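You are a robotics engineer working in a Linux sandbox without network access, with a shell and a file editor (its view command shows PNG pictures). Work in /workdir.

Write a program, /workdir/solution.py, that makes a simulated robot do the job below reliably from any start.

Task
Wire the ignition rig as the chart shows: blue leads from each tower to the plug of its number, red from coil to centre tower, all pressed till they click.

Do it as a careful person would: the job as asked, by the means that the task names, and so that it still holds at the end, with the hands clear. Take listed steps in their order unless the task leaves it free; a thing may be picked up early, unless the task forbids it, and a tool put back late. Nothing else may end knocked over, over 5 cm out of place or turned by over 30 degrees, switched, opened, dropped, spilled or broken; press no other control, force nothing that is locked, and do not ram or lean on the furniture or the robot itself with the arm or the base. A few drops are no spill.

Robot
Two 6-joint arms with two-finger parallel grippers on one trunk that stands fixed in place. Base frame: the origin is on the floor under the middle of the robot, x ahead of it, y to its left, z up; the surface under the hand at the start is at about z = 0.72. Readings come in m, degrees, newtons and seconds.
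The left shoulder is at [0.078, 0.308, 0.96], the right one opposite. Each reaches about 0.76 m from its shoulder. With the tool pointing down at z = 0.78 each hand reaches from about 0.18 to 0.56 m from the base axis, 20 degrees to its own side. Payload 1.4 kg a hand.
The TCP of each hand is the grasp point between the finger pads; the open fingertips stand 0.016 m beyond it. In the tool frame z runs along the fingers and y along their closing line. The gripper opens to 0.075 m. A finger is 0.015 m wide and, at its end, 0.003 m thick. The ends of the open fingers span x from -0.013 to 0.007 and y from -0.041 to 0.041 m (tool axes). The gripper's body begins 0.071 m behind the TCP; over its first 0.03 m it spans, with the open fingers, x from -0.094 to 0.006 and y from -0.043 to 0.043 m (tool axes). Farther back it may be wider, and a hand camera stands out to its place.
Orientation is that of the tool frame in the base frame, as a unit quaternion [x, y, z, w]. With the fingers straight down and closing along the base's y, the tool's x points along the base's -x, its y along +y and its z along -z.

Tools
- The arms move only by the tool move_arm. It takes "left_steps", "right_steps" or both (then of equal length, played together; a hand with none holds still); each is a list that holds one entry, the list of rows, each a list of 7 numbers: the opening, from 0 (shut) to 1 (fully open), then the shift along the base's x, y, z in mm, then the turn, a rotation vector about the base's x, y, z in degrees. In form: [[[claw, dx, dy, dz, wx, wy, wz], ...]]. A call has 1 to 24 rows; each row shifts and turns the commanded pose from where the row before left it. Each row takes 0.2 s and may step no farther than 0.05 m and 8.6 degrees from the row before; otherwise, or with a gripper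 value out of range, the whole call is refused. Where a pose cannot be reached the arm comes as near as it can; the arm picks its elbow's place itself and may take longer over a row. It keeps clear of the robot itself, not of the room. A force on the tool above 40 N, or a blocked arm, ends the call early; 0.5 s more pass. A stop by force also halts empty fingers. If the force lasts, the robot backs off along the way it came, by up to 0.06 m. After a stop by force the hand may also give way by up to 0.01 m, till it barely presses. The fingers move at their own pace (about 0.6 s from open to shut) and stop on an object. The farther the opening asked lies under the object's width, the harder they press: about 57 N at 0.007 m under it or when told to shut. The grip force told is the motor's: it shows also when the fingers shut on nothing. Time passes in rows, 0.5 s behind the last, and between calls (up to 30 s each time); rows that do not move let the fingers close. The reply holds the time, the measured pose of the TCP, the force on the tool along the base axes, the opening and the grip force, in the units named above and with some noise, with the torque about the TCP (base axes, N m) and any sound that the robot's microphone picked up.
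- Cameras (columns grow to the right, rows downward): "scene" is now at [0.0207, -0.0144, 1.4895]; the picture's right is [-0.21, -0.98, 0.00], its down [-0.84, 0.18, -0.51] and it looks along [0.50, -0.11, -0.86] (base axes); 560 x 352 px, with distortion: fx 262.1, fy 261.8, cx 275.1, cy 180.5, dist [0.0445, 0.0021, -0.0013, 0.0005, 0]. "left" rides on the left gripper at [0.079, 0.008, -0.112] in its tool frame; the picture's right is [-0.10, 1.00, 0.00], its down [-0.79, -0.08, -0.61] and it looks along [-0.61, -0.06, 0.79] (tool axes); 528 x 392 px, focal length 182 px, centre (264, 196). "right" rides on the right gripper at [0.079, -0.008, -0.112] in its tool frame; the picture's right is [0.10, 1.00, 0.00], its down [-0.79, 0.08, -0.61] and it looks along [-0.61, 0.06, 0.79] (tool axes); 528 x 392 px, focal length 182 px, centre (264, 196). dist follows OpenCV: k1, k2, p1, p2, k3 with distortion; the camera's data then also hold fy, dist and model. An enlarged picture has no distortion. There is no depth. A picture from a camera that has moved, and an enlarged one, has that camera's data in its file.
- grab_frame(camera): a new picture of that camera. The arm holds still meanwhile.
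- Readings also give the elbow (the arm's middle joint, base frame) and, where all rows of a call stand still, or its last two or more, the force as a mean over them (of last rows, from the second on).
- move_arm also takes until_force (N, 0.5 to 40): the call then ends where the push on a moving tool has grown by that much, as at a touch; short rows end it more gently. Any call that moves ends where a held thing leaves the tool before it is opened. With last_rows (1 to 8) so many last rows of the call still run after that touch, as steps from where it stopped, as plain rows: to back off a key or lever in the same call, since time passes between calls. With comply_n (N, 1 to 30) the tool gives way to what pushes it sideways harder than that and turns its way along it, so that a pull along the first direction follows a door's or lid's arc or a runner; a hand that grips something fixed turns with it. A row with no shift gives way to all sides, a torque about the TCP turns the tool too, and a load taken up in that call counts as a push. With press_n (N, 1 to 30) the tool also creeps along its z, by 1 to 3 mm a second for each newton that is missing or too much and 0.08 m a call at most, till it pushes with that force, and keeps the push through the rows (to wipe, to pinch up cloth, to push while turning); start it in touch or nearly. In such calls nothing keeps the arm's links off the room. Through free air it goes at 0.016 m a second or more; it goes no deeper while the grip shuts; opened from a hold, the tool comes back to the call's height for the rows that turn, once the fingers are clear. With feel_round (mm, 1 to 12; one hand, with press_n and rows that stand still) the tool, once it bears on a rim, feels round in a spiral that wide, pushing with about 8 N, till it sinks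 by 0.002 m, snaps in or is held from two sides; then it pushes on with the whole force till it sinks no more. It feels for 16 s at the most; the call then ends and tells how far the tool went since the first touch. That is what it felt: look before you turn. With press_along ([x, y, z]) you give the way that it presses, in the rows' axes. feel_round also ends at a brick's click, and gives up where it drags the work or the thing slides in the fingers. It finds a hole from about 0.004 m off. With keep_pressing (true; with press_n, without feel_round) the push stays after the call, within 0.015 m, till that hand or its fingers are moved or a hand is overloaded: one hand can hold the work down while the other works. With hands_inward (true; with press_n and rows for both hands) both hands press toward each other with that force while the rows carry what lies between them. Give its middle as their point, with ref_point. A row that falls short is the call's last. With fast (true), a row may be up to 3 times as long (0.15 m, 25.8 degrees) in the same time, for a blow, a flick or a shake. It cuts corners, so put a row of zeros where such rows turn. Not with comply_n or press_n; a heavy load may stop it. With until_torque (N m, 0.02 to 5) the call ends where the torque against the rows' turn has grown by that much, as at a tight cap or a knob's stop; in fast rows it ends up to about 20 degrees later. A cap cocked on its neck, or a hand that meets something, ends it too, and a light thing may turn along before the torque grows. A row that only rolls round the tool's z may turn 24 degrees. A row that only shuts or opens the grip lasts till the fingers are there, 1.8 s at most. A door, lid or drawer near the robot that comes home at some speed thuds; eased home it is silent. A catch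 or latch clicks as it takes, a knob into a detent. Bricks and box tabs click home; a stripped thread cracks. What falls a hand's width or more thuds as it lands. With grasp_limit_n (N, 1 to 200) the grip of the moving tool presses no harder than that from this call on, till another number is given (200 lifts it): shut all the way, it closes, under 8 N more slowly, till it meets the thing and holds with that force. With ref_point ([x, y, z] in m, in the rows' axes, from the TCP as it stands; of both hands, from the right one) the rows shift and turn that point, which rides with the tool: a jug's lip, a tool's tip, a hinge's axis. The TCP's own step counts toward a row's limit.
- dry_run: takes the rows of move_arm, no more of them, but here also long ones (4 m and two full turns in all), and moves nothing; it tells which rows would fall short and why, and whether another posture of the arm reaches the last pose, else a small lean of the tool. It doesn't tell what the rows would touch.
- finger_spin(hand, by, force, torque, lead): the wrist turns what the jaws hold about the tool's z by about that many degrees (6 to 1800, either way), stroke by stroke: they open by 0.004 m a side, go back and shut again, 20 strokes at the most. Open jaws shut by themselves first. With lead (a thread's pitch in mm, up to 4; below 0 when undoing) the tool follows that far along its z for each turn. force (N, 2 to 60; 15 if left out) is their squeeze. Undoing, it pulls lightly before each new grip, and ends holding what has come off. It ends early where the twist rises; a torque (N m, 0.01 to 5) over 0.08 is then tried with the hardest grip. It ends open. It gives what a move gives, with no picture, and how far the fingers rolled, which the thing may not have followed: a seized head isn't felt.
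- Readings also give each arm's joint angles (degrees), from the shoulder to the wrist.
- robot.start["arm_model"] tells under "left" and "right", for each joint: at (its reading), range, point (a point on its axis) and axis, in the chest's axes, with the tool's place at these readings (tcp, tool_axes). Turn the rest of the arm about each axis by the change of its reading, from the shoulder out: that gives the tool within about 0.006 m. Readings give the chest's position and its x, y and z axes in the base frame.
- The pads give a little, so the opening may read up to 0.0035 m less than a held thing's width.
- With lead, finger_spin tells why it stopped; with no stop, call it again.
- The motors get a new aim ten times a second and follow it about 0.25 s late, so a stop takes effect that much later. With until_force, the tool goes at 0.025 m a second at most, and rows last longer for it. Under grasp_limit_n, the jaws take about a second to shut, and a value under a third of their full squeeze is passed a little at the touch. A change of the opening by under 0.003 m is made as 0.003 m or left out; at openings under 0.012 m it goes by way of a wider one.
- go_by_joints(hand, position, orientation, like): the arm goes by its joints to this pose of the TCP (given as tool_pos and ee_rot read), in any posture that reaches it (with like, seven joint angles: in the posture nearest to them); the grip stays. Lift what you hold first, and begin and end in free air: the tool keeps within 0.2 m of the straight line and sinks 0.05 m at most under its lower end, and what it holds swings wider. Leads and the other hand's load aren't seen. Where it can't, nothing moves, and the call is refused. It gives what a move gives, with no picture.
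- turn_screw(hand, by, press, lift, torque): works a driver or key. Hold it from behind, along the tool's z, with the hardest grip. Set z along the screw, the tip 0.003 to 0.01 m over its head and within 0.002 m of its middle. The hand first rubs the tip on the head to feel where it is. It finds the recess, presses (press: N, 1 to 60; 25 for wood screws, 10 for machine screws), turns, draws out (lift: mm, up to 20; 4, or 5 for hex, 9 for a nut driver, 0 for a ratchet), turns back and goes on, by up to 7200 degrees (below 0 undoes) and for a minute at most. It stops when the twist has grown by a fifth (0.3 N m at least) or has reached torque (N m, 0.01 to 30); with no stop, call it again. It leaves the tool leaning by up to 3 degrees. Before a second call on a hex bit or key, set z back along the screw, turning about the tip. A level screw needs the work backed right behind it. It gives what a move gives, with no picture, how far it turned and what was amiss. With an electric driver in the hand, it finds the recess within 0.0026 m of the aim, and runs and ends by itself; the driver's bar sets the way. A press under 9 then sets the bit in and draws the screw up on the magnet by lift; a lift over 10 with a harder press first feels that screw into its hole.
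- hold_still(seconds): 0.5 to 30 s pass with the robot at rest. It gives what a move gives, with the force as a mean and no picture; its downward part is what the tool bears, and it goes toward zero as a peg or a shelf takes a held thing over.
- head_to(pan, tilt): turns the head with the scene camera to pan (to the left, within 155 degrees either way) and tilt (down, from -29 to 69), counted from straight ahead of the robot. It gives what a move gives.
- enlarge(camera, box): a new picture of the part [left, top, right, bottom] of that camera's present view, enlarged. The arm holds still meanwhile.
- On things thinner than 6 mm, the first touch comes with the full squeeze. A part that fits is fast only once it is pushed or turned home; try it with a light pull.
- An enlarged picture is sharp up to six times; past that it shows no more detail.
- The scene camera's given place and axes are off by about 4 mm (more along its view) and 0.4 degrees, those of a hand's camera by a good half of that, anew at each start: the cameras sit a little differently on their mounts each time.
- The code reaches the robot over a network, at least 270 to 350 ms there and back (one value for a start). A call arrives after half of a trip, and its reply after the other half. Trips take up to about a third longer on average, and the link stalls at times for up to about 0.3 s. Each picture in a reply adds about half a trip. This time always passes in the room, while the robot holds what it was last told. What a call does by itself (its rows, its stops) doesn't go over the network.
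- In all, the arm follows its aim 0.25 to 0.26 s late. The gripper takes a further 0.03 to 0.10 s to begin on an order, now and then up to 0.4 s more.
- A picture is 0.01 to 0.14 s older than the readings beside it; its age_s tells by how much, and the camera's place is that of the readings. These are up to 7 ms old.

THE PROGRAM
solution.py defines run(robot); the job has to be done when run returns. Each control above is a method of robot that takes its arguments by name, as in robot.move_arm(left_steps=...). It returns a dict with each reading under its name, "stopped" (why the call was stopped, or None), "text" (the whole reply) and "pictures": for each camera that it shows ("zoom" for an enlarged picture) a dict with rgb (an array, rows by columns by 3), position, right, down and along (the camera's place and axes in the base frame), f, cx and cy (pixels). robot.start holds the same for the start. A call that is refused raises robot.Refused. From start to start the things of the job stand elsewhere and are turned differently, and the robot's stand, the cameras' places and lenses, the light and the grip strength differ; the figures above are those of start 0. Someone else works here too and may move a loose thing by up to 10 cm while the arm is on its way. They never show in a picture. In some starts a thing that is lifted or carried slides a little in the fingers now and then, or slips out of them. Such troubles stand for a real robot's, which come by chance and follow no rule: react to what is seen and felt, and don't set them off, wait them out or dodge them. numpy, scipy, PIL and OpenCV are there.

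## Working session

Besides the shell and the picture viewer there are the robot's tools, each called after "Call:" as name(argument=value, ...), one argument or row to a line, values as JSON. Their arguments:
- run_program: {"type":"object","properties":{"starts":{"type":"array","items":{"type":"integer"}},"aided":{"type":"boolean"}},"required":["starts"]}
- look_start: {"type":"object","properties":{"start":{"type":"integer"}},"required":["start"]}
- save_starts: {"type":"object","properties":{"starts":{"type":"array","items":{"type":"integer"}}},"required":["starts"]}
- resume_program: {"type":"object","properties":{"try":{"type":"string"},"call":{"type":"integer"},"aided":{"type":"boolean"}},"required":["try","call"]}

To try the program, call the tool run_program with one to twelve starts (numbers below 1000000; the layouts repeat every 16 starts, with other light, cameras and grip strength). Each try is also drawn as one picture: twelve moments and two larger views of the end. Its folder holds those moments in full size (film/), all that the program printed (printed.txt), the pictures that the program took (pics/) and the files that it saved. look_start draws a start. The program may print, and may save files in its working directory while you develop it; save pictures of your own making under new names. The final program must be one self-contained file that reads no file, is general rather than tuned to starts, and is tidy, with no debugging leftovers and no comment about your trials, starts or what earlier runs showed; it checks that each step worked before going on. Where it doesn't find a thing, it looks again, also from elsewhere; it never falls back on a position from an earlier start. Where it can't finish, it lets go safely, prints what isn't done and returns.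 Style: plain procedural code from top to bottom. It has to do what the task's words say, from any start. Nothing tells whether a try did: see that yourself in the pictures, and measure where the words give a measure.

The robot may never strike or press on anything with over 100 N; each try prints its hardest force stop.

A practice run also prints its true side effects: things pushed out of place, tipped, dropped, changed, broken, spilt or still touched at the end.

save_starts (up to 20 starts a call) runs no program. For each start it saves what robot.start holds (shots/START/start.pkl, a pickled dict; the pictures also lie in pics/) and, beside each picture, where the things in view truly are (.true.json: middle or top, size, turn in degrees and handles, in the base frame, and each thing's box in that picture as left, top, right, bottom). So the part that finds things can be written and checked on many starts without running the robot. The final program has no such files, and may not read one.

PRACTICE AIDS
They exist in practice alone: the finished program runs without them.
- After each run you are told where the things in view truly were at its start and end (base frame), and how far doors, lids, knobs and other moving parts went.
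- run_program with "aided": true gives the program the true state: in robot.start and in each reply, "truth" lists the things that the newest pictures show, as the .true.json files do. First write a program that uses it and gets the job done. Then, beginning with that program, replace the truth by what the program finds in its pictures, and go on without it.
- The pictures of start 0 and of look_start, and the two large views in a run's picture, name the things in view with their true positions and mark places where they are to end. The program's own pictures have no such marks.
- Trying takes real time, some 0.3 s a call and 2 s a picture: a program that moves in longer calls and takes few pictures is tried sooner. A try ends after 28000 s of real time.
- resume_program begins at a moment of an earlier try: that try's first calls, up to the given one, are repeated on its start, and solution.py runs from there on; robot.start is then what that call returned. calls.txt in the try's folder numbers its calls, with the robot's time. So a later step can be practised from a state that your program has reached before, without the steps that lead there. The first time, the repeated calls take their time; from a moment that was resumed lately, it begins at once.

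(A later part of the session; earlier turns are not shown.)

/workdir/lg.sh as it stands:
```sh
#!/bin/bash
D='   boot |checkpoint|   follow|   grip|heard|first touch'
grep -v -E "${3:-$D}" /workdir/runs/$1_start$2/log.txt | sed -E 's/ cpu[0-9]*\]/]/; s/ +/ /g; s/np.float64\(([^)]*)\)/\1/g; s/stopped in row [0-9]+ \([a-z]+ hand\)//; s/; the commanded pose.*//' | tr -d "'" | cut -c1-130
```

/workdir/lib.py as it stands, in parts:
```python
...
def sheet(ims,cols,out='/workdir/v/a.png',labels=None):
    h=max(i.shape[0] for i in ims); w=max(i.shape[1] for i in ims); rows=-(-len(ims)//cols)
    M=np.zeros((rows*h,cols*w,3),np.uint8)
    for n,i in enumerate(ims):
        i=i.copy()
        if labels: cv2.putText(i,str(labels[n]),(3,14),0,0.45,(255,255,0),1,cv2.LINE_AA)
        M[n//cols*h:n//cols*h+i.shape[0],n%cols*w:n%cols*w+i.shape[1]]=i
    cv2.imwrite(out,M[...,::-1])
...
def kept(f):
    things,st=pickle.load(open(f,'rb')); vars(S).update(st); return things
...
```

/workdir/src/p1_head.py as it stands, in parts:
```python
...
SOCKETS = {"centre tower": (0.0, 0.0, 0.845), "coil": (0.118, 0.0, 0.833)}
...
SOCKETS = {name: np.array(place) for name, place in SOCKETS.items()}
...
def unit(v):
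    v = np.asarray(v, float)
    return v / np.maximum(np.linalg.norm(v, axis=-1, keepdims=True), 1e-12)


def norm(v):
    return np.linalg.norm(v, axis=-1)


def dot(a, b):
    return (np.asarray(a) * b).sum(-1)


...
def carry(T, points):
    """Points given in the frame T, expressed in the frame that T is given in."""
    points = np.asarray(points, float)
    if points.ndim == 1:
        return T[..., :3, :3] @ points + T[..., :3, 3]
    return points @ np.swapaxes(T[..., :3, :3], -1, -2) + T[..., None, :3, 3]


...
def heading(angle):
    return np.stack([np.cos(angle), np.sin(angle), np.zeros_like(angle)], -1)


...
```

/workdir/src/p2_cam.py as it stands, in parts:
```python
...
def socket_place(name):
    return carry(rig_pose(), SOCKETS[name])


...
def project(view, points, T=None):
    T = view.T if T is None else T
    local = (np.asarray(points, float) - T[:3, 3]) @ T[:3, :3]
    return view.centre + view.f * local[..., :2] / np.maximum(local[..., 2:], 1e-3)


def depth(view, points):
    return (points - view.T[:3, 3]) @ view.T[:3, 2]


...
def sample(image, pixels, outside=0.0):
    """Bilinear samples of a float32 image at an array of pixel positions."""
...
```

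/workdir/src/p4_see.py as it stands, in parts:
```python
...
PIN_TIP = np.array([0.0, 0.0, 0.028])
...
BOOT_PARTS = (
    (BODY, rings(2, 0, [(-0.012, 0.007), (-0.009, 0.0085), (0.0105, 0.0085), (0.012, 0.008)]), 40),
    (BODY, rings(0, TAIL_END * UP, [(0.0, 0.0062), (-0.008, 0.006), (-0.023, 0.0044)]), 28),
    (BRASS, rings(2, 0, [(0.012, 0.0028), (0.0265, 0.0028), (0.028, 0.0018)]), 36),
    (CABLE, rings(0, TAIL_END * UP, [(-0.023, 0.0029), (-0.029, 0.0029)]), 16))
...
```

```bash
cd /workdir && cat src/p9_seat.py
```

```text
# ---------------------------------------------------------------- pressing the boots in

PIN_LENGTH = PIN_TIP[2] - BARREL_BASE
HOVER = 0.022


def slack(A, B):
    """How much farther apart two boots of a lead could be."""
    beyond = TAIL_END - [0.03, 0, 0]
    return CABLE_LENGTH - 0.1 - norm(carry(A, beyond) - carry(B, beyond))


def carrying(q):
    """The gaps that the held boots and their cable need on a way."""
    boots = [forward(hand, q[hand]) @ held for hand, held in S.held.items()]
    gaps = [bench_distance(carry(B, PIN_TIP)) - 0.025 for B in boots]
    if len(boots) == 2:
        return gaps + [slack(*boots)]
    return gaps + [slack(boots[0], list(S.plugged.values())[-1])]


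def over_socket(hand, name, angle, height):
    """The tool's pose that has the pin's tip at a height over a socket."""
    return shifted(seated(name, angle), (PIN_LENGTH + height) * UP) @ inverse(S.held[hand])


def waiting_posture(hand, own, busy):
    """Where a hand can wait with its boot while the other works at the pose busy: cost and joint angles."""
    other, count = OTHER[hand], 4000
    shifts = S.random.normal(size=(count, 3)) * [0.07, 0.07, 0.04] + [0, 0.05 * SIDE[hand], 0.07]
    turns = S.random.normal(0, 0.3, (count, 3))
    T = pose(rotation(turns) @ own[:3, :3], own[:3, 3] + shifts)
    q = joints_for(hand, T)
    seated_boot = shifted(busy @ S.held[other], -(HOVER + PIN_LENGTH) * UP)
    cost = (3 * norm(shifts) + 0.5 * norm(turns) + 60 * np.maximum(0.015 - slack(T @ S.held[hand], seated_boot), 0)
            + 20 * np.maximum(0.12 - np.minimum(joint_room(hand, q), np.nan_to_num(q[:, 2]) - 0.35), 0)
            + 60 * np.maximum(0.05 - bench_distance(carry(T @ S.held[hand], PIN_TIP)), 0))
    index = np.argsort(cost)[:900]
    index = index[cost[index] < 20]
    if not len(index):
        return np.inf, None
    q, cost = q[index], cost[index]
    gaps = [room_gaps(hand, q, 0.01).min(1), strand_gap(hand, q, 0.01) + 0.015]
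    for way in (busy, shifted(busy, -(HOVER + PIN_LENGTH) * UP), backed(shifted(busy, -HOVER * UP), 0.04)):
        posture = joints_for(other, way)
        if not np.isnan(posture).any():
            gaps.append(arms_gap(hand, q, 0.01, posture, RELEASE_OPENING))
    gap = np.min(gaps, 0)
    cost = cost + 80 * np.maximum(0.04 - gap, 0) + 99 * (gap < 0.01)
    return cost.min(), q[cost.argmin()]


def push(hand, aim, upright, force):
    """Aim the soft joints so that the pin is pushed straight down with a force. Gives the new aim."""
    tip = carry(S.held[hand], PIN_TIP)
    q = joints_for(hand, pose(upright, carry(read_pose(hand), tip) - upright @ tip))
    goal = forward(hand, q + force * yielding(hand, q, tip))
    if np.isnan(goal).any():
        return aim
    rows = 2 + int(norm(rotvec(goal[:3, :3] @ aim[:3, :3].T)) / 0.05)
    stopped = play({hand: list(between(aim, goal, np.arange(1, rows + 1) / rows)) + [goal] * 3}, aim)
    return read_pose(hand) if stopped else goal


def pin_height(hand):
    return carry(read_pose(hand) @ S.held[hand], PIN_TIP)[2]


def pull_out(hand):
    """Draw the held boot straight out of its socket. Gives whether it came."""
    aim, start, force = read_pose(hand), pin_height(hand), 4
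    upright = aim[:3, :3]
    for _ in range(16):
        before = pin_height(hand)
        aim = push(hand, aim, upright, -force)
        say('   pull', force, round(1000 * (pin_height(hand) - start), 1), F(hand), opening(hand))
        if pin_height(hand) > start + PIN_LENGTH + 0.004 or not holds_boot(hand):
            break
        force = min(force + 4, 36) if pin_height(hand) < before + 0.003 else max(force - 4, 6)
    push(hand, aim, upright, 0)
    return holds_boot(hand) and pin_height(hand) > start + PIN_LENGTH


def aim_error(hand, name):
    """The small move that makes up for how far the hand's camera finds itself off its place over a socket."""
    view = look(hand, socket_place(name), 0.07)
    ok = register(view, 0.04, 2)
    keep('hover', view, name)
    error = camera_now(hand) @ inverse(view.T) if ok else np.eye(4)
    say('   hover', name, ok, ((carry(error, socket_place(name)) - socket_place(name)) * 1000).round(1))
    return error


def insert(hand, name, angle, colour):
    """Find the socket's hole with the held boot's pin and press till it clicks. Gives whether it did."""
    error = np.eye(4)

    def move_to(height, tolerance):
        T = error @ over_socket(hand, name, angle, height)
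        glide({hand: T}, 0.05)
        settle(hand, T, carry(S.held[hand], PIN_TIP), tolerance)

    def tip():
        return carry(inverse(error) @ tool(hand) @ S.held[hand], PIN_TIP) - socket_place(name)

    for attempt in range(3):
        move_to(HOVER, 0.002)
        if not holds_boot(hand) or not measure_grip(hand, colour, 0.002):
            return False
        move_to(HOVER - 0.008, 0.002)
        error = aim_error(hand, name)
        move_to(0.004, 0.0006)
        keep('low', boot_views(hand, tool(hand) @ S.held[hand], 0.012), tool(hand) @ S.held[hand])
        if norm(tip() - 0.004 * UP) > 0.006:
            say('   off', (tip() * 1000).round(1))
            continue
        upright, clicks = read_pose(hand)[:3, :3], S.clicks
        say('   tip', (tip() * 1000).round(1))
        stay(hand, 12, press_along=[0, 0, -1], press_n=9, feel_round=4 + attempt)
        say('   felt', (tip() * 1000).round(1), F(hand))
        if tip()[2] > -0.0055:
            continue
        aim = read_pose(hand)
        for force in (6, 10, 14, 14, 18, 18, 22, 22, 26, 30, 34):
            if S.clicks == clicks and holds_boot(hand):
                aim = push(hand, aim, upright, force)
                say('   push', force, (tip() * 1000).round(1), F(hand))
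        push(hand, aim, upright, 0)
        say('   eased', (tip() * 1000).round(1), F(hand))
        if S.clicks > clicks:
            return True
        pull_out(hand)
    move_to(HOVER + 0.02, 0.005)
    return False


def seat_boot(plan):
    """Press in one of the held boots; the other hand, if it holds one too, waits nearby."""
    cost = heading_costs(plan)
    k, *angles = np.unravel_index(cost.argmin(), cost.shape)
    share, angles = plan.shares[k], dict(zip(SIDE, HEADINGS[angles]))
    hover = {hand: over_socket(hand, share[hand], angles[hand], HOVER) for hand in S.held}
    hand, goals = next(iter(S.held)), {}
    if len(S.held) == 2:
        waits = {hand: waiting_posture(hand, hover[hand], hover[OTHER[hand]]) for hand in SIDE}
        hand = max(SIDE, key=lambda hand: waits[hand][0])
        goals[OTHER[hand]] = waits[OTHER[hand]][1]
        say('waits', {h: round(w[0], 1) for h, w in waits.items()})
    name = share[hand]
    goals[hand] = joints_for(hand, shifted(hover[hand], 0.015 * UP))
    say('seat', hand, share, {h: np.degrees(t).round() for h, t in angles.items()}, 'cost %.1f' % cost.min(), np.degrees(rotvec(S.held[hand][:3, :3].T)).round())
    if cost.min() > 25:
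        worse = max(S.held, key=lambda hand: hand_costs(plan, hand)[k].min())
        plan.failed[share[worse]] *= 0.3
        let_go(worse, TAKE_OPENING)
    elif (all(q is not None and not np.isnan(q).any() for q in goals.values())
          and travel(goals, 0.12, carrying) and insert(hand, name, angles[hand], plan.colour)):
        S.plugged[name] = seated(name, angles[hand])
        let_go(hand, RELEASE_OPENING)
        rest(hand)
    else:
        say('seat failed')
        plan.failed[name] += 4 + 5 * (off_heading(angles[hand]) < 0.4)


def unplug(name, colour):
    """Take a seated boot by its tail and draw it out again."""
    B = S.plugged.pop(name)
    k = off_heading(tail_heading(B)).argmin()
    costs = {hand: seating_costs(hand, name, GRIPS)[:, k] + TILTS ** 2 + S.random.uniform(0, 0.5, len(GRIPS)) for hand in SIDE}
    hand = min(SIDE, key=lambda hand: costs[hand].min())
    grip = GRIPS[costs[hand].argmin()]
    rest(OTHER[hand])
    S.claw[hand] = RELEASE_OPENING
    if travel({hand: joints_for(hand, backed(B @ grip, 0.04))}):
        settle(hand, backed(B @ grip, 0.04), tolerance=0.002)
        B = aim_error(hand, name) @ B
        glide({hand: B @ grip}, 0.04)
        settle(hand, B @ grip)
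        set_grip(hand, 0.0)
        S.held[hand] = inverse(tool(hand)) @ B
        if holds_boot(hand) and pull_out(hand) and measure_grip(hand, colour, 0.003):
            return
        let_go(hand, RELEASE_OPENING)
    S.plugged[name] = seated(name, tail_heading(B))
```

```bash
cd /workdir && ./lg.sh 020 8; echo ======; ./lg.sh 020 6
```

```text
[43 114s] set up [True, True] [ 0.4205 -0.0831 -0.0011 0.0057] [ 0.284 -0.022 0.131 0.23 ]
[43 114s] JOB (tower 4, plug 4)
[53 130s] options [2.8, 0.1, 3.5]
[63 148s] pick [0.11 0.25 0.7246] left
[74 172s] scan [(0.79, 222), (0.77, 66)] tangled
[74 172s] take tangled
[91 223s] options [4.2, 1.7, 0.9]
[99 238s] pick [0.11 0.2501 0.7249] left
[108 260s] scan [(0.83, 306), (0.8, 306)] 
[108 260s] take cost 5.9 True [0. 0. 0.]
[117 288s] scan [] 
[117 288s] take cost inf
[126 317s] scan [(0.66, 162)] 
[126 317s] take cost 5.4 True [-20. 0. 0.]
[133 337s] scan [(0.76, 306)] 
[133 337s] take cost 2.2 False [ 0. -10. 0.]
[146 358s] closed 0.0104
[147 358s] plan cost 1.2 1.3
[150 366s] take None
[158 384s] scan [(0.73, 300)] 
[158 384s] take cost 3.3 True [-30. -10. 3.]
[167 406s] scan [(0.73, 300)] 
[167 406s] take cost 0.9 False [-30. -10. 3.]
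[181 433s] closed 0.0106
[183 433s] plan cost 1.7 1.4
[183 433s] take None
[183 433s] waits {left: 0.4, right: 1.2}
[183 433s] seat right {left: plug 4, right: tower 4} {left: -40.0, right: -20.0} cost 1.7 [ -0. -14. -0.]
[195 453s] hover tower 4 True [-0.1 0.1 -1. ]
[203 459s] tip [1.7 2.3 3.7]
[204 478s] felt [2.1 1.3 0. ] [0.71 6.23 9.23]
[214 486s] hover tower 4 True [-1.6 -1.4 -1.2]
[222 492s] tip [1. 2.7 3.7]
[223 511s] felt [ 0.3 4. -1.1] [1.35 6.13 9.21]
[232 518s] hover tower 4 True [-1.2 -1.4 -0.9]
[240 524s] tip [1.7 1.8 4.8]
[241 543s] felt [1.4 5.2 0. ] [1.53 5.87 9.27]
[245 548s] seat failed
[245 548s] waits {left: 0.8, right: 2.2}
[245 548s] seat right {left: plug 4, right: tower 4} {left: -40.0, right: -50.0} cost 5.7 [ 1. -13. 4.]
[252 556s] hover tower 4 False [0. 0. 0.]
[254 559s] STOP : the arm was blocked
[257 559s] off [11.7 17.1 1.2]
[267 569s] hover tower 4 True [-0.6 -2.8 -0.8]
[275 575s] tip [0.1 4. 2.7]
[276 579s] STOP : it sank and bears again, or is held from two sides
[276 579s] felt [-0.2 11.6 -1.8] [-1.04 7.92 7.67]
[289 590s] hover tower 4 True [-0.5 -0.3 -0.5]
[296 594s] tip [0.5 0.2 3.9]
[297 614s] felt [ 1.1 3.9 -0.6] [0.13 4.71 9.34]
[300 618s] seat failed
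[300 618s] waits {left: 0.7, right: 2.6}
[300 618s] seat right {left: plug 4, right: tower 4} {left: -50.0, right: -80.0} cost 10.1 [ 0. -12. 4.]
[300 618s] seat failed
[300 618s] waits {left: 0.3, right: 0.5}
[300 618s] seat right {left: plug 4, right: tower 4} {left: -50.0, right: 10.0} cost 14.7 [ 0. -12. 4.]
[313 633s] hover tower 4 True [-2. -3.9 -1.1]
[321 639s] tip [0.5 0. 2.9]
[322 652s] felt [-5. 17.1 -4.7] [1.54 9.36 8.46]
[333 661s] hover tower 4 True [-2.2 -3.1 -0.3]
[341 666s] tip [2.1 0.2 3.7]
[342 686s] felt [-5.1 17.9 -8.7] [1.41 8.79 7.16]
[343 688s] push 6 [ -5.3 22.3 -11.6] [ 6.78 14.15 3.18]
[344 690s] push 10 [ -5.6 24.1 -14.9] [2.68 8. 6.43]
[345 692s] push 14 [ -5.5 23.7 -18.1] [ 2.29 6.95 11.91]
[346 694s] push 14 [ -5.5 23.1 -20. ] [ 1.19 6.52 14.13]
[347 696s] push 18 [ -6.4 21.8 -23.9] [ 2.46 7.68 15.84]
[348 698s] push 18 [ -6.2 21.3 -26.2] [ 5.66 9.64 20.36]
[349 699s] push 22 [ -6.9 21. -28.6] [ 4.76 9.19 26.12]
[350 701s] push 22 [ -7.5 20.9 -30. ] [ 4.96 9.5 26.32]
[351 703s] push 26 [ -8.1 20.6 -31.7] [ 5.91 11.12 29.89]
[352 704s] STOP : the force on the tool passed its limit at 40 N (the readings are from after the
[352 704s] push 30 [ -1.4 26.1 -24. ] [ 5.6 10.86 37.61]
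[353 706s] STOP : the force on the tool passed its limit at 42 N (the readings are from after the
[353 706s] push 34 [ -2.3 27. -24.3] [-6.5 -3.62 38.51]
[354 708s] eased [ -2.4 28.1 -24. ] [ 3.5 1.31 17. ]
[355 710s] pull 4 0.5 [ 2.99 1.26 12.78] 0.0103
[356 712s] pull 8 1.1 [4.72 2.03 8.25] 0.0103
[357 714s] pull 12 1.6 [4.35 1.67 4.13] 0.0103
[358 715s] pull 16 4.8 [-3.06 -3.06 -0.47] 0.0103
[359 717s] pull 12 5.5 [-6.8 -4.84 -0.07] 0.0103
[360 719s] pull 16 7.2 [ 0.13 -0.67 -0.66] 0.0103
[361 721s] pull 20 13.1 [-7.06 -5.01 -0.91] 0.0103
[362 723s] pull 16 16.6 [-7.74 -4.6 -0.78] 0.0103
[363 724s] pull 12 16.9 [-8.27 -4.78 -1.02] 0.0103
[364 726s] pull 16 19.2 [-0.46 -0.15 -1.42] 0.0103
[365 728s] pull 20 25.5 [-5.01 -2.45 -1.86] 0.0103
[377 740s] hover tower 4 True [0.1 2. 0.3]
[385 746s] tip [ 0.5 -1.3 3.4]
[386 765s] felt [ -2.7 2.6 -13.4] [1. 1.1 9.18]
[387 767s] push 6 [ -3. 1.5 -14.9] [ 0.05 -0.91 15.37]
[388 769s] push 10 [ -3.5 1.4 -19. ] [ 3.5 0.54 17.63]
[389 770s] eased [ -2.8 1.8 -18.4] [ 0.84 -0.83 12.75]
[392 777s] seat left {left: plug 4, right: tower 4} {left: -50.0, right: 10.0} cost 2.7 [-36. -13. 8.]
[403 789s] hover plug 4 True [0.8 5. 0.3]
[409 795s] tip [ 0.1 -0.9 2.8]
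[410 800s] STOP : it sank and bears again, or is held from two sides
[410 800s] felt [-1.4 -3.8 -6.7] [-11.02 -8.01 6.71]
[411 802s] push 6 [-2.9 -6. -9. ] [-5.4 4.15 6.26]
[412 804s] push 10 [ -3.4 -6.5 -10.8] [-4.07 1.26 14.12]
[413 806s] push 14 [ -4.3 -7.1 -13.8] [-3.46 2.34 18.09]
[414 808s] push 14 [ -4.4 -7.7 -15.2] [-0.65 -0.56 19.34]
[415 810s] push 18 [ -5.2 -7.8 -17.6] [-2.62 0.92 24.84]
[416 812s] push 18 [ -6.4 -7.1 -19. ] [-1.38 1.18 25.28]
[417 814s] push 22 [ -7.5 -6.6 -22.5] [-0.09 -0.17 27.74]
[418 816s] push 22 [ -8.1 -6.5 -25. ] [ 0.27 -0.88 28.35]
[419 818s] push 26 [ -8.8 -6.6 -27.2] [ 1.25 -1.36 35.37]
[420 820s] STOP : the force on the tool passed its limit at 43 N (the readings are from after the 
[420 820s] push 30 [ -3.3 -7.9 -14.6] [-4.3 0.2 12.2]
[421 823s] STOP : the force on the tool passed its limit at 45 N (the readings are from after the
[421 823s] push 34 [ -3.3 -7.4 -14.7] [-4.25 3.14 41.12]
[422 825s] eased [ -1.7 -5.9 -13.7] [-5.41 -1.29 10.28]
[423 827s] pull 4 1.8 [-3.34 -2.69 5.28] 0.0097
[424 829s] pull 8 3.4 [-8.95 7.59 0.08] 0.0097
[425 831s] pull 12 5.4 [-1.76 -2.23 -1.21] 0.0097
[426 833s] pull 16 7.0 [-5.49 4.88 -7.3 ] 0.0097
[427 835s] pull 20 8.7 [ -1.3 -2.91 -12.7 ] 0.0097
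[428 837s] pull 24 10.4 [ 3.13 -5.85 -17.74] 0.0097
[429 839s] pull 28 50.7 [-10.38 -6.99 -0.25] 0.0097
[442 854s] hover plug 4 True [2. 5.3 1.9]
[448 859s] tip [ 0.2 -1.2 3.7]
[449 864s] STOP : it sank and bears again, or is held from two sides
[449 864s] felt [-1.3 -5.4 -9. ] [-11.91 -8.99 6.89]
[450 867s] push 6 [ -3.1 -7.2 -11.4] [-7.42 5.82 5.91]
[451 869s] push 10 [ -4.3 -8.5 -13.6] [-3.25 1.7 12.9 ]
[452 870s] push 14 [ -4.8 -9.1 -16.4] [-0.69 0.96 17.21]
[453 872s] push 14 [ -4.8 -9.3 -16.8] [-0.18 -0.82 18.76]
[454 874s] push 18 [ -5.9 -8.9 -19.3] [-0.4 -1.71 22.63]
[455 876s] push 18 [ -6.3 -8.6 -20.3] [-0.33 -1.14 24.63]
[456 878s] push 22 [ -6.8 -8.6 -22.4] [-0.68 -1.8 27.71]
[457 880s] push 22 [ -6.9 -8.5 -23.5] [-0.58 -2.03 28.17]
[458 882s] push 26 [ -8.5 -7.9 -27.5] [-3.08 2.43 30.61]
[459 884s] push 30 [ -9.2 -8.5 -29.4] [ 2.7 -3.93 39.2 ]
[460 885s] STOP : the force on the tool passed its limit at 41 N (the readings are from after the 
[460 885s] push 34 [ -3.9 -10. -16.7] [-3.3 0.2 12.2]
[461 887s] eased [ -2.3 -8. -15.2] [-8.94 5.97 11.01]
[462 889s] pull 4 1.7 [-5.88 3.07 5.86] 0.0097
[463 891s] pull 8 3.8 [-7.76 4.38 -0.02] 0.0097
[464 893s] pull 12 5.5 [ 1.93 -9.97 0.06] 0.0097
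[465 895s] pull 16 7.5 [ 4.48 -14. -5.8 ] 0.0097
[466 897s] pull 20 9.5 [ 6.9 -15.34 -12.95] 0.0097
[467 899s] pull 24 38.6 [ -5.14 -11.08 -1.64] 0.0097
[480 913s] hover plug 4 False [0. 0. 0.]
[486 918s] tip [1.4 3. 6.5]
[487 924s] STOP : it sank and bears again, or is held from two sides
[487 924s] felt [ 1.1 -0. -8.2] [-10. -7.32 6.68]
[488 926s] push 6 [ -0.5 -1.9 -10.3] [-7.16 7.34 5.19]
[489 928s] push 10 [ -1.6 -2.5 -12.4] [-5.98 5.89 12.57]
[490 930s] push 14 [ -1.9 -3.2 -14.1] [-4.13 3.48 17.88]
[491 932s] push 14 [ -1.9 -3.3 -14.4] [ 0.31 -2.66 19.79]
[492 934s] push 18 [ -2.2 -3.6 -15.8] [-1.49 -0.55 21.99]
[493 936s] push 18 [ -2.2 -3.8 -16.5] [-2.45 0.56 23.94]
[494 938s] push 22 [ -3.2 -3. -18.9] [-0.49 -2.65 26.79]
[495 940s] push 22 [ -3.6 -3.5 -19.9] [ 0.35 -1.99 28.23]
[496 942s] push 26 [ -5.1 -3. -25.3] [-2.19 2.45 29.26]
[497 944s] push 30 [ -5.9 -3.4 -27.4] [-0.13 1.9 38.38]
[498 945s] STOP : the force on the tool passed its limit at 41 N (the readings are from after the 
[498 945s] push 34 [ -0.7 -3.7 -13.9] [-4.9 0.4 12.4]
[499 947s] eased [ 0.7 -2. -12.6] [ 0.07 -7.74 9.96]
[500 949s] pull 4 1.6 [ 0.45 -6.86 5.39] 0.0097
[501 951s] pull 8 3.3 [-7.87 2.85 0.07] 0.0095
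[502 953s] pull 12 5.1 [-7.99 5.76 -2.95] 0.0095
[503 955s] pull 16 6.8 [ 0.25 -5.51 -5.6 ] 0.0095
[504 957s] pull 20 10.5 [ 5.23 -12.9 -9.66] 0.0095
[505 959s] pull 16 30.1 [ -4.61 -10.88 -0.18] 0.0095
[511 967s] seat failed
[511 967s] seat left {left: plug 4, right: tower 4} {left: -90.0, right: 10.0} cost 7.8 [-43. -12. 2.]
[520 977s] hover plug 4 True [-2. -2.5 1.3]
[526 982s] tip [ 0.6 -0.2 3.8]
[527 1001s] felt [ 0.9 0.3 -19.6] [-1.49 -0.1 9.86]
[528 1004s] push 6 [ -3.4 4. -28.2] [-10.35 -0.96 24.86]
[529 1005s] STOP : the force on the tool passed its limit at 45 N (the readings are from after the 
[529 1005s] push 10 [ 2.3 0.4 -22.1] [-10.63 -1.88 36.74]
[530 1007s] eased [ 3.2 1.3 -21.2] [-12.17 0.84 12.99]
[533 1013s] STOP : the force on the tool passed its limit at 43 N (the readings are from after the 
[543 1035s] inspect [306, 288] []
======
[50 132s] set up [True, True] [ 0.4742 -0.1805 -0.0011 0.0109] [ 0.281 -0.006 0.117 0.23 ]
[50 132s] JOB (tower 5, plug 5)
[61 152s] options [0.2, 2.2, 3.3]
[74 170s] pick [0.1101 0.2499 0.7248] left
[83 193s] scan [(0.84, 162), (0.78, 300)] 
[83 193s] take cost 3.7 False [-30. 20. -5.]
[105 223s] closed 0.0
[114 235s] scan [(0.77, 288)] 
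[114 235s] take cost 5.5 True [20. 0. 0.]
[123 260s] scan [(0.92, 294), (0.8, 126)] 
[123 260s] take cost 0.1 False [ 0. 10. 0.]
[138 282s] closed 0.0102
[141 282s] plan cost 1.1 1.1
[144 292s] take None
[151 303s] scan [(0.54, 282)] 
[151 303s] take cost 4.4 True [-50. 0. 0.]
[160 328s] scan [(0.8, 276)] 
[160 328s] take cost 0.5 False [-20. 0. 0.]
[181 360s] closed 0.0109
[193 377s] scan [(0.6, 252)] 
[193 377s] take cost 0.4 False [-20. 0. 0.]
[213 406s] closed 0.0105
[216 406s] plan cost 1.3 1.3
[216 406s] take None
[216 406s] waits {left: 0.6, right: 0.5}
[216 406s] seat left {left: plug 5, right: tower 5} {left: -140.0, right: 130.0} cost 1.3 [-7. 3. 0.]
[225 424s] hover plug 5 True [-5.7 5.4 -4.8]
[227 424s] off [ 3.7 -5.3 20.8]
[230 424s] hover plug 5 True [-5.4 5.3 -4.5]
[232 424s] off [ 6.2 -9.8 22.7]
[235 424s] hover plug 5 True [-5.2 5.3 -4.3]
[237 424s] off [ 7.1 -9.4 23.1]
[237 424s] seat failed
[237 424s] waits {left: 0.6, right: 0.6}
[237 424s] seat right {left: plug 5, right: tower 5} {left: -160.0, right: 120.0} cost 11.6 [-1. 8. 1.]
[245 441s] hover tower 5 True [ 0.5 -0.6 0.3]
[251 447s] tip [1. 0.6 3.1]
[252 465s] felt [-0.6 -2.1 -6.6] [-1.98 1.6 9.47]
[253 467s] push 6 [-1.6 -1.7 -7.4] [-2.51 -0.24 13.56]
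[254 469s] push 10 [-2. -1.6 -8.6] [-1.84 0.93 18.61]
[255 470s] push 14 [ -2.3 -1.5 -10.8] [-0.78 2.29 21.18]
[256 472s] push 14 [ -3.5 -1.3 -12.1] [-1.53 0.94 23.27]
[257 474s] push 18 [ -4.9 -1.8 -14.3] [-0.45 1.13 25.99]
[258 476s] push 18 [ -5.7 -2. -16.5] [-0.01 1.84 26.28]
[259 478s] push 22 [ -6.6 -2.4 -19.3] [ 0.19 3.21 31.59]
[260 480s] push 22 [ -6.6 -2.3 -20.3] [ 0.21 4.42 35.29]
[261 482s] push 26 [ -7.7 -2.3 -21.5] [-4.76 3.4 36.2 ]
[262 483s] STOP : the force on the tool passed its limit at 41 N (the readings are from after the
[262 483s] push 30 [ -2.1 0.3 -13.9] [-1.72 2.57 41.2 ]
[263 486s] push 34 [-10.3 -0.3 -27.9] [-2.82 0.99 32.97]
[264 488s] eased [ -4.9 -0.1 -22.3] [-0.57 4.62 26.16]
[268 499s] seat left {left: plug 5, right: tower 5} {left: -160.0, right: 120.0} cost 11.4 [-0. 3. -1.]
[276 507s] hover plug 5 True [-1.2 1.1 1.3]
[277 507s] off [-3.4 7.3 13.1]
[282 512s] hover plug 5 True [ 0.8 -1.4 2.1]
[288 518s] tip [ 2.6 -1.7 5.4]
[289 535s] STOP : it sank and bears again, or is held from two sides
[289 535s] felt [ 0.9 -0.7 -11. ] [-2.43 -0.77 9.53]
[290 537s] push 6 [ -0.4 0.3 -13. ] [-2.33 1.83 6.23]
[291 539s] push 10 [ -1.7 1. -14.9] [ 3.55 -4.59 13.51]
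[292 541s] push 14 [ -2.8 0.6 -16.3] [-2.86 3.14 16.19]
[293 543s] push 14 [ -3.8 -0.3 -17.1] [ 2.23 -2.3 18.08]
[294 544s] push 18 [ -5.9 0.8 -20.2] [ 2.04 -1.5 22.53]
[295 546s] push 18 [ -6.5 0.4 -21.1] [ 1.97 -1.87 25.38]
[296 548s] push 22 [ -8.6 0.6 -25.9] [ 2.92 -0.9 26.77]
[297 550s] push 22 [ -9. 0.8 -27.3] [ 4.16 -1.97 28.6 ]
[298 552s] push 26 [ -9.7 1.4 -28.9] [ 4.88 -3.14 34.69]
[299 553s] STOP : the force on the tool passed its limit at 40 N (the readings are from after the 
[299 553s] push 30 [ -2.5 -2.4 -16.9] [ 7.63 -6.31 37.92]
[300 556s] STOP : the force on the tool passed its limit at 41 N (the readings are from after the
[300 556s] push 34 [ -2.6 -1.5 -20.7] [-1.26 3.17 38.07]
[301 558s] eased [ -0.2 0. -20.1] [ 2.06 -4.18 15.14]
[314 587s] inspect [294, 294] []
```

```bash
cd /workdir && cat t28.py t31.py t27.py; ls runs/020_start1 runs/020_start8 | head -120; nproc; free -g
```

```text
from lib import *
ims=[];lab=[]
for a in sys.argv[2:]:
    s,n=a.split(':')
    f=glob.glob(f'runs/{sys.argv[1]}_start{s}/keep_{int(n):04d}_*.pkl')[0]
    if 'hover' in f:
        v,name=kept(f); im=v.rgb.copy()
        for u in project(v,carry(rig_pose(),LANDMARKS[:14])): cv2.drawMarker(im,tuple(u.astype(int).tolist()),(0,255,0),0,8)
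        for h in dark_holes(v): cv2.circle(im,(int(h[0]),int(h[1])),int(h[2]/2+3),(255,0,255),1)
        ims.append(cv2.resize(im,(480,356))); lab.append(a+name)
    else:
        V,B=kept(f)
        ims.append(cv2.resize(V[0].rgb,(480,356))); lab.append(a)
sheet(ims,4,labels=lab)
from lib import *
a=np.linspace(0,2*np.pi,48,endpoint=False); R=np.arange(0.0,0.0121,0.0005)
for f in sorted(glob.glob('runs/020_start[0138]/keep*hover.pkl'))[::3]:
    v,name=kept(f); H=dark_holes(v); c=socket_place(name); u=project(v,c)
    if not len(H) or norm(H[:,:2]-u).min()>12: print(f[5:26],name,'no hole'); continue
    c=at_height(v,H[norm(H[:,:2]-u).argmin(),:2],c[2])
    P=sample(v.rgb.astype(np.float32),project(v,c+R[:,None,None]*heading(a)))
    print(f[5:26],name,'ang %.0f'%np.degrees(np.arccos(unit(v.T[:3,3]-c)[2])),np.median(P[...,1],1).round().astype(int)[4:])
from lib import *
ims=[];lab=[]
r,s=sys.argv[1:3]
for n in sys.argv[3:]:
    f=glob.glob(f'runs/{r}_start{s}/keep_{int(n):04d}_*.pkl')[0]
    V,B=kept(f)[:2]
    for k in range(3):
        if k<len(V): ims.append(draw_boot(V[k],B,size=260,half=0.045)); lab.append(n+V[k].camera)
        else: ims.append(np.zeros((260,260,3),np.uint8)); lab.append('')
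sheet(ims,6,labels=lab)
runs/020_start1:
calls.txt
ck_0051.pkl
ck_0114.pkl
ck_0136.pkl
ck_0164.pkl
ck_0184.pkl
ck_0238.pkl
film
film.png
keep_0062_pick.pkl
keep_0083_air.pkl
keep_0092_air.pkl
keep_0096_hand.pkl
keep_0098_hand.pkl
keep_0102_hand.pkl
keep_0104_hand.pkl
keep_0111_hand.pkl
keep_0121_air.pkl
keep_0125_hand.pkl
keep_0127_hand.pkl
keep_0132_hand.pkl
keep_0136_hand.pkl
keep_0146_hand.pkl
keep_0148_hover.pkl
keep_0156_low.pkl
keep_0171_hand.pkl
keep_0172_hover.pkl
keep_0174_low.pkl
keep_0176_hand.pkl
keep_0177_hover.pkl
keep_0179_low.pkl
keep_0181_hand.pkl
keep_0182_hover.pkl
keep_0184_low.pkl
keep_0188_hand.pkl
keep_0193_hover.pkl
keep_0200_low.pkl
keep_0206_hand.pkl
keep_0210_hover.pkl
keep_0214_low.pkl
keep_0220_hand.pkl
keep_0223_hover.pkl
keep_0230_low.pkl
keep_0247_rig.pkl
log.txt
pics
printed.txt
solution.py

runs/020_start8:
calls.txt
ck_0043.pkl
ck_0081.pkl
ck_0150.pkl
ck_0183.pkl
ck_0245.pkl
ck_0300.pkl
ck_0392.pkl
ck_0511.pkl
film
film.png
keep_0053_pick.pkl
keep_0074_air.pkl
keep_0091_pick.pkl
keep_0108_air.pkl
keep_0117_air.pkl
keep_0126_air.pkl
keep_0133_air.pkl
keep_0137_hand.pkl
keep_0139_hand.pkl
keep_0142_hand.pkl
keep_0144_hand.pkl
keep_0147_hand.pkl
keep_0158_air.pkl
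keep_0167_air.pkl
keep_0172_hand.pkl
keep_0174_hand.pkl
keep_0178_hand.pkl
keep_0183_hand.pkl
keep_0189_hand.pkl
keep_0195_hover.pkl
keep_0203_low.pkl
keep_0212_hand.pkl
keep_0214_hover.pkl
keep_0222_low.pkl
keep_0229_hand.pkl
keep_0232_hover.pkl
keep_0240_low.pkl
keep_0250_hand.pkl
keep_0252_hover.pkl
keep_0254_blocked.pkl
keep_0257_low.pkl
keep_0265_hand.pkl
keep_0267_hover.pkl
keep_0275_low.pkl
keep_0283_hand.pkl
keep_0289_hover.pkl
keep_0296_low.pkl
keep_0309_hand.pkl
keep_0313_hover.pkl
keep_0321_low.pkl
keep_0330_hand.pkl
keep_0333_hover.pkl
keep_0341_low.pkl
keep_0374_hand.pkl
keep_0377_hover.pkl
keep_0385_low.pkl
keep_0399_hand.pkl
keep_0403_hover.pkl
keep_0409_low.pkl
keep_0436_hand.pkl
keep_0442_hover.pkl
keep_0448_low.pkl
keep_0474_hand.pkl
keep_0480_hover.pkl
keep_0486_low.pkl
keep_0516_hand.pkl
keep_0520_hover.pkl
keep_0526_low.pkl
2
               total        used        free      shared  buff/cache   available
Mem:               3           0           3           0           0           3
Swap:              0           0           0
```

```bash
cd /workdir && cat > t32.py <<'E'
from lib import *
ims=[];lab=[]
fs=sorted(glob.glob('runs/020_start[01368]/keep*low.pkl'))
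print(len(fs))
for f in fs[::1][:30]:
    V,B=kept(f); v=V[0]
    tip=carry(B,PIN_TIP); c=project(v,tip); k=260/(2*0.022*v.f/depth(v,tip))
    M=np.array([[k,0,130-k*c[0]],[0,k,130-k*c[1]]])
    ims.append(cv2.warpAffine(v.rgb,M,(260,260),flags=cv2.INTER_CUBIC))
    a=np.degrees(np.arccos(-dot(unit(v.T[:3,3]-tip),B[:3,2])))
    lab.append(f[14]+':'+f[21:25]+' a%.0f s%.1f'%(a,v.scale/1000))
sheet(ims,6,labels=lab)
E
python3 t32.py
```

```text
39
```

View /workdir/v/a.png

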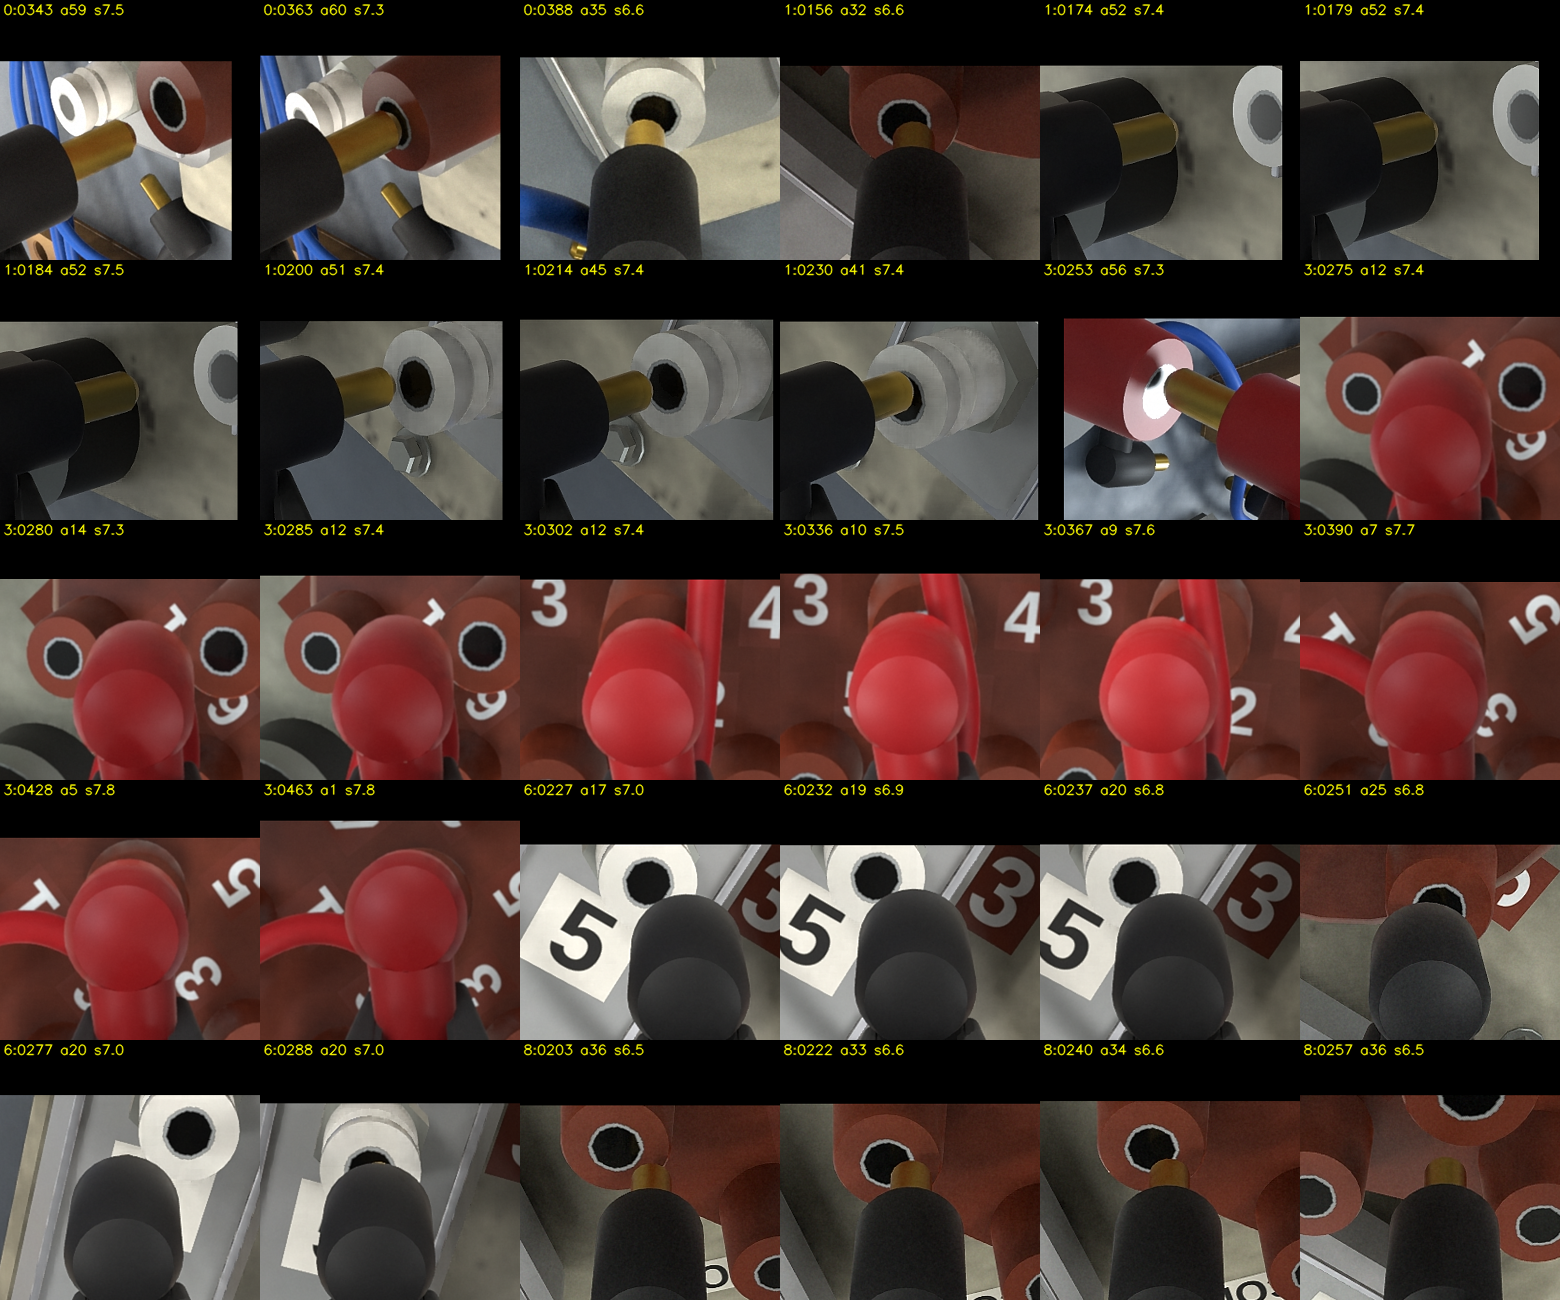

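```bash
cd /workdir && ./lg.sh 020 4 | grep -v -E "push|pull" | head -90; grep -h "snap\|heard" runs/020_start8/log.txt | head
```

```text
[49 132s] set up [True, True] [0.4009 0.2058 0.0002 0.7813] [ 0.264 -0.04 0.099 0.228]
[49 132s] JOB (tower 5, plug 5)
[59 149s] options [0.0, 0.2, 1.6, 8.5]
[68 164s] pick [0.0803 0.2195 0.725 ] left
[77 185s] scan [(0.73, 306), (0.66, 306)] 
[77 185s] take cost 4.1 False [59. 18. 10.]
[96 215s] closed 0.0105
[99 215s] plan cost 2.1 1.7
[103 227s] take None
[110 238s] scan [(0.84, 258)] 
[110 238s] take cost 2.3 False [-10. 20. -2.]
[129 263s] closed 0.0109
[141 279s] scan [(0.79, 252)] 
[141 279s] take cost 1.4 False [ 0. 20. 0.]
[158 305s] closed 0.0102
[161 305s] plan cost 2.6 2.2
[161 305s] take None
[161 305s] waits {left: 0.3, right: 0.4}
[161 305s] seat right {left: plug 5, right: tower 5} {left: -90.0, right: -180.0} cost 2.6 [57. 13. 12.]
[161 305s] seat failed
[161 305s] waits {left: 0.2, right: 0.2}
[161 305s] seat right {left: plug 5, right: tower 5} {left: 110.0, right: 150.0} cost 7.7 [57. 13. 12.]
[161 305s] seat failed
[161 305s] waits {left: 0.6, right: 102.0}
[161 305s] seat right {left: tower 5, right: plug 5} {left: -140.0, right: -170.0} cost 12.6 [57. 13. 12.]
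[161 305s] seat failed
[161 305s] waits {left: 0.3, right: 0.3}
[161 305s] seat right {left: plug 5, right: tower 5} {left: 130.0, right: 120.0} cost 18.0 [57. 13. 12.]
[161 305s] seat failed
[161 305s] waits {left: 0.3, right: 0.6}
[161 305s] seat right {left: plug 5, right: tower 5} {left: -90.0, right: -180.0} cost 23.6 [57. 13. 12.]
[169 328s] hover tower 5 True [-0.4 2.1 0.7]
[175 334s] tip [-0.8 -0.5 2.5]
[176 341s] STOP : it sank and bears again, or is held from two sides
[176 341s] felt [ 2.2 0.9 -9.6] [-3.43 -5.17 8.4 ]
[182 355s] eased [ 1.5 0.2 -17.3] [ -7.5 -11.03 11.31]
[186 366s] seat left {left: plug 5, right: tower 5} {left: -110.0, right: -180.0} cost 6.0 [-1. 22. -1.]
[192 372s] hover plug 5 True [ 0.3 -4.1 0.4]
[198 378s] tip [1.4 1.1 5.6]
[199 386s] STOP : it sank and bears again, or is held from two sides
[199 386s] felt [-3.2 -2.3 1. ] [-0.99 -2.83 10.67]
[210 396s] hover plug 5 True [ 1. -2.8 0.7]
[216 403s] tip [0.7 0. 4.6]
[217 409s] STOP : it sank and bears again, or is held from two sides
[217 409s] felt [-0.8 -1.5 0.6] [-2.89 -1.85 10.02]
[225 416s] hover plug 5 True [ 0.9 -2. 0.6]
[231 421s] tip [-0.5 1.5 5.8]
[232 427s] STOP : it sank and bears again, or is held from two sides
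[232 427s] felt [-1.7 -1.7 -0.1] [-3.16 -2.12 9.83]
[233 429s] seat failed
[233 429s] seat left {left: plug 5, right: tower 5} {left: 130.0, right: -180.0} cost 10.9 [-1. 26. -1.]
[245 449s] hover plug 5 True [-1. -0.2 -0.1]
[252 454s] tip [-2.4 -2.3 4.4]
[253 461s] STOP : it sank and bears again, or is held from two sides
[253 461s] felt [ 1.7 0.8 -3.7] [-2.35 2.79 8.73]
[260 467s] hover plug 5 True [-1.3 0.3 -0.4]
[267 473s] tip [0.4 1. 3.3]
[268 478s] STOP : it sank and bears again, or is held from two sides
[268 478s] felt [ 2.7 1. -2.9] [-2.07 2.68 8.84]
[275 484s] hover plug 5 True [-0.6 1. 0.1]
[282 490s] tip [ 0.3 -0.1 4.1]
[283 498s] STOP : it sank and bears again, or is held from two sides
[283 498s] felt [-13.3 3.3 -13. ] [-2.34 3.54 8.71]
[295 519s] STOP : the force on the tool passed its limit at 55 N (the readings are from after the
[295 519s] eased [-14.4 2.7 -16.1] [-8.8 6.9 16.1]
[300 530s] seat failed
[309 541s] inspect [42] []
[388 769s cpu56] {'heard': 'snap'}
[529 1005s cpu57] {'heard': 'snap'}
```

```bash
cd /workdir && cat > t33.py <<'E'
from lib import *
def ring_kernels():
    x, y = np.meshgrid(*[np.arange(-40, 41) * PITCH] * 2)
    r, a = np.hypot(x, y), np.arctan2(y, x)
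    band = sum(weight * np.exp(-((r - radius) / 0.0004) ** 2) / radius for radius, weight in ((0.00375, 1.0), (0.0047, 0.6), (0.009, 0.5)))
    return [(band * f / band.sum()).astype(np.float32) for f in (np.cos(2 * a), np.sin(2 * a), 1.0)]
PITCH=0.00025
RINGS=ring_kernels()
def find_hole(view, guess, B, reach):
    steps = np.arange(-96, 97) * PITCH
    grid = guess + np.stack(np.broadcast_arrays(steps, steps[:, None], 0.0), -1)
    free = np.ones(view.rgb.shape[:2], np.uint8)
    for _, surface, _ in BOOT_PARTS:
        cv2.fillConvexPoly(free, cv2.convexHull(project(view, carry(B, surface)).astype(np.int32)), 0)
    pixels = project(view, grid)
    shown = cv2.erode(sample(free.astype(np.float32), pixels), np.ones((5, 5)))
    flat = cv2.GaussianBlur(sample(np.log(view.rgb.astype(np.float32) + 25), pixels), (0, 0), 0.8)
    gx, gy = (cv2.Sobel(flat, -1, *d, scale=0.125) for d in ((1, 0), (0, 1)))
    weight = shown / (dot(gx, gx) + dot(gy, gy) + 0.001)
    match, seen = (sum(cv2.filter2D(image, -1, kernel) for image, kernel in zip((weight * (dot(gx, gx) - dot(gy, gy)), 2 * weight * dot(gx, gy)), RINGS)),
                   cv2.filter2D(shown, -1, RINGS[2]))
    score = match / (seen + 0.25) * (norm(grid - guess) < reach)
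    k = np.unravel_index(score.argmax(), score.shape)
    second = score[norm(grid - grid[k]) > 0.002].max()
    return grid[k], score[k], second, seen[k]
if __name__=='__main__':
  ims=[];lab=[]
  fs=sorted(glob.glob('runs/020_start[013468]/keep*low.pkl'))
  for f in fs:
    V,B=kept(f); v=V[0]
    tip=carry(B,PIN_TIP); name=min(SOCKETS,key=lambda n:norm(socket_place(n)-tip))
    a=np.degrees(np.arccos(-dot(unit(v.T[:3,3]-tip),B[:3,2])))
    if a<24: continue
    t=time.process_time(); h,sc,s2,seen=find_hole(v,socket_place(name),B,0.013); t=time.process_time()-t
    im=v.rgb.copy()
    for r in (0.00375,0.009):
        cv2.polylines(im,[(project(v,h+r*heading(np.linspace(0,6.3,40)))*8).astype(np.int32)],False,(0,255,0),1,cv2.LINE_AA,3)
    cv2.drawMarker(im,tuple(project(v,tip).astype(int).tolist()),(255,0,255),0,8)
    c=project(v,tip); k=260/(2*0.02*v.f/depth(v,tip))
    M=np.array([[k,0,130-k*c[0]],[0,k,150-k*c[1]]])
    ims.append(cv2.warpAffine(im,M,(260,260),flags=cv2.INTER_CUBIC))
    lab.append(f[14]+':'+f[21:25]+' %.2f %.2f v%.2f'%(sc,s2,seen)); print(lab[-1],name,((h-socket_place(name))*1000).round(1),'%.3f'%t)
  sheet(ims,6,labels=lab)
E
python3 t33.py
```

```text
0:0343 0.67 0.23 v0.95 tower 1 [-0.5 -2.8  0. ] 0.018
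0:0363 0.54 0.32 v0.75 tower 1 [-1.7 -3.3  0. ] 0.016
0:0388 0.60 0.24 v0.74 plug 1 [-0.2  0.5  0. ] 0.014
1:0156 0.61 0.18 v0.67 tower 4 [-0.2  1.3  0. ] 0.014
1:0174 0.55 0.16 v0.76 plug 4 [ 2.  -0.5  0. ] 0.014
1:0179 0.56 0.15 v0.70 plug 4 [ 1.7 -0.5  0. ] 0.014
1:0184 0.55 0.16 v0.66 plug 4 [ 1.7 -0.5  0. ] 0.014
1:0200 0.63 0.22 v0.94 plug 4 [0.5 0.3 0. ] 0.014
1:0214 0.63 0.23 v0.80 plug 4 [0.2 0.  0. ] 0.015
1:0230 0.50 0.24 v0.53 plug 4 [1.7 0.  0. ] 0.014
3:0253 0.26 0.25 v0.34 coil [ 4.7 11.7  0. ] 0.014
4:0175 0.54 0.30 v0.72 tower 5 [-1.  2.  0.] 0.014
6:0251 0.53 0.15 v0.49 tower 5 [-0.5  0.   0. ] 0.013
8:0203 0.66 0.20 v0.89 tower 4 [-2.5 -2.5  0. ] 0.015
8:0222 0.60 0.19 v0.70 tower 4 [-1.5 -2.5  0. ] 0.014
8:0240 0.62 0.19 v0.77 tower 4 [-2.  -2.3  0. ] 0.014
8:0257 0.66 0.18 v1.00 tower 4 [-0.7 -1.3  0. ] 0.015
8:0275 0.56 0.17 v0.50 tower 4 [-1.7 -3.3  0. ] 0.015
8:0296 0.60 0.21 v0.69 tower 4 [-0.5 -1.   0. ] 0.015
8:0321 0.57 0.20 v0.68 tower 4 [-2.2 -4.8  0. ] 0.014
8:0341 0.58 0.21 v0.78 tower 4 [-2.2 -4.3  0. ] 0.014
8:0385 0.54 0.19 v0.72 tower 4 [0.5 2.5 0. ] 0.014
8:0409 0.59 0.22 v0.71 plug 4 [3.7 6.2 0. ] 0.014
8:0448 0.62 0.19 v0.82 plug 4 [3.  6.5 0. ] 0.014
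8:0486 0.63 0.17 v0.85 plug 4 [2.2 4.3 0. ] 0.015
8:0526 0.62 0.17 v0.82 plug 4 [-1.7 -3.3  0. ] 0.014
```

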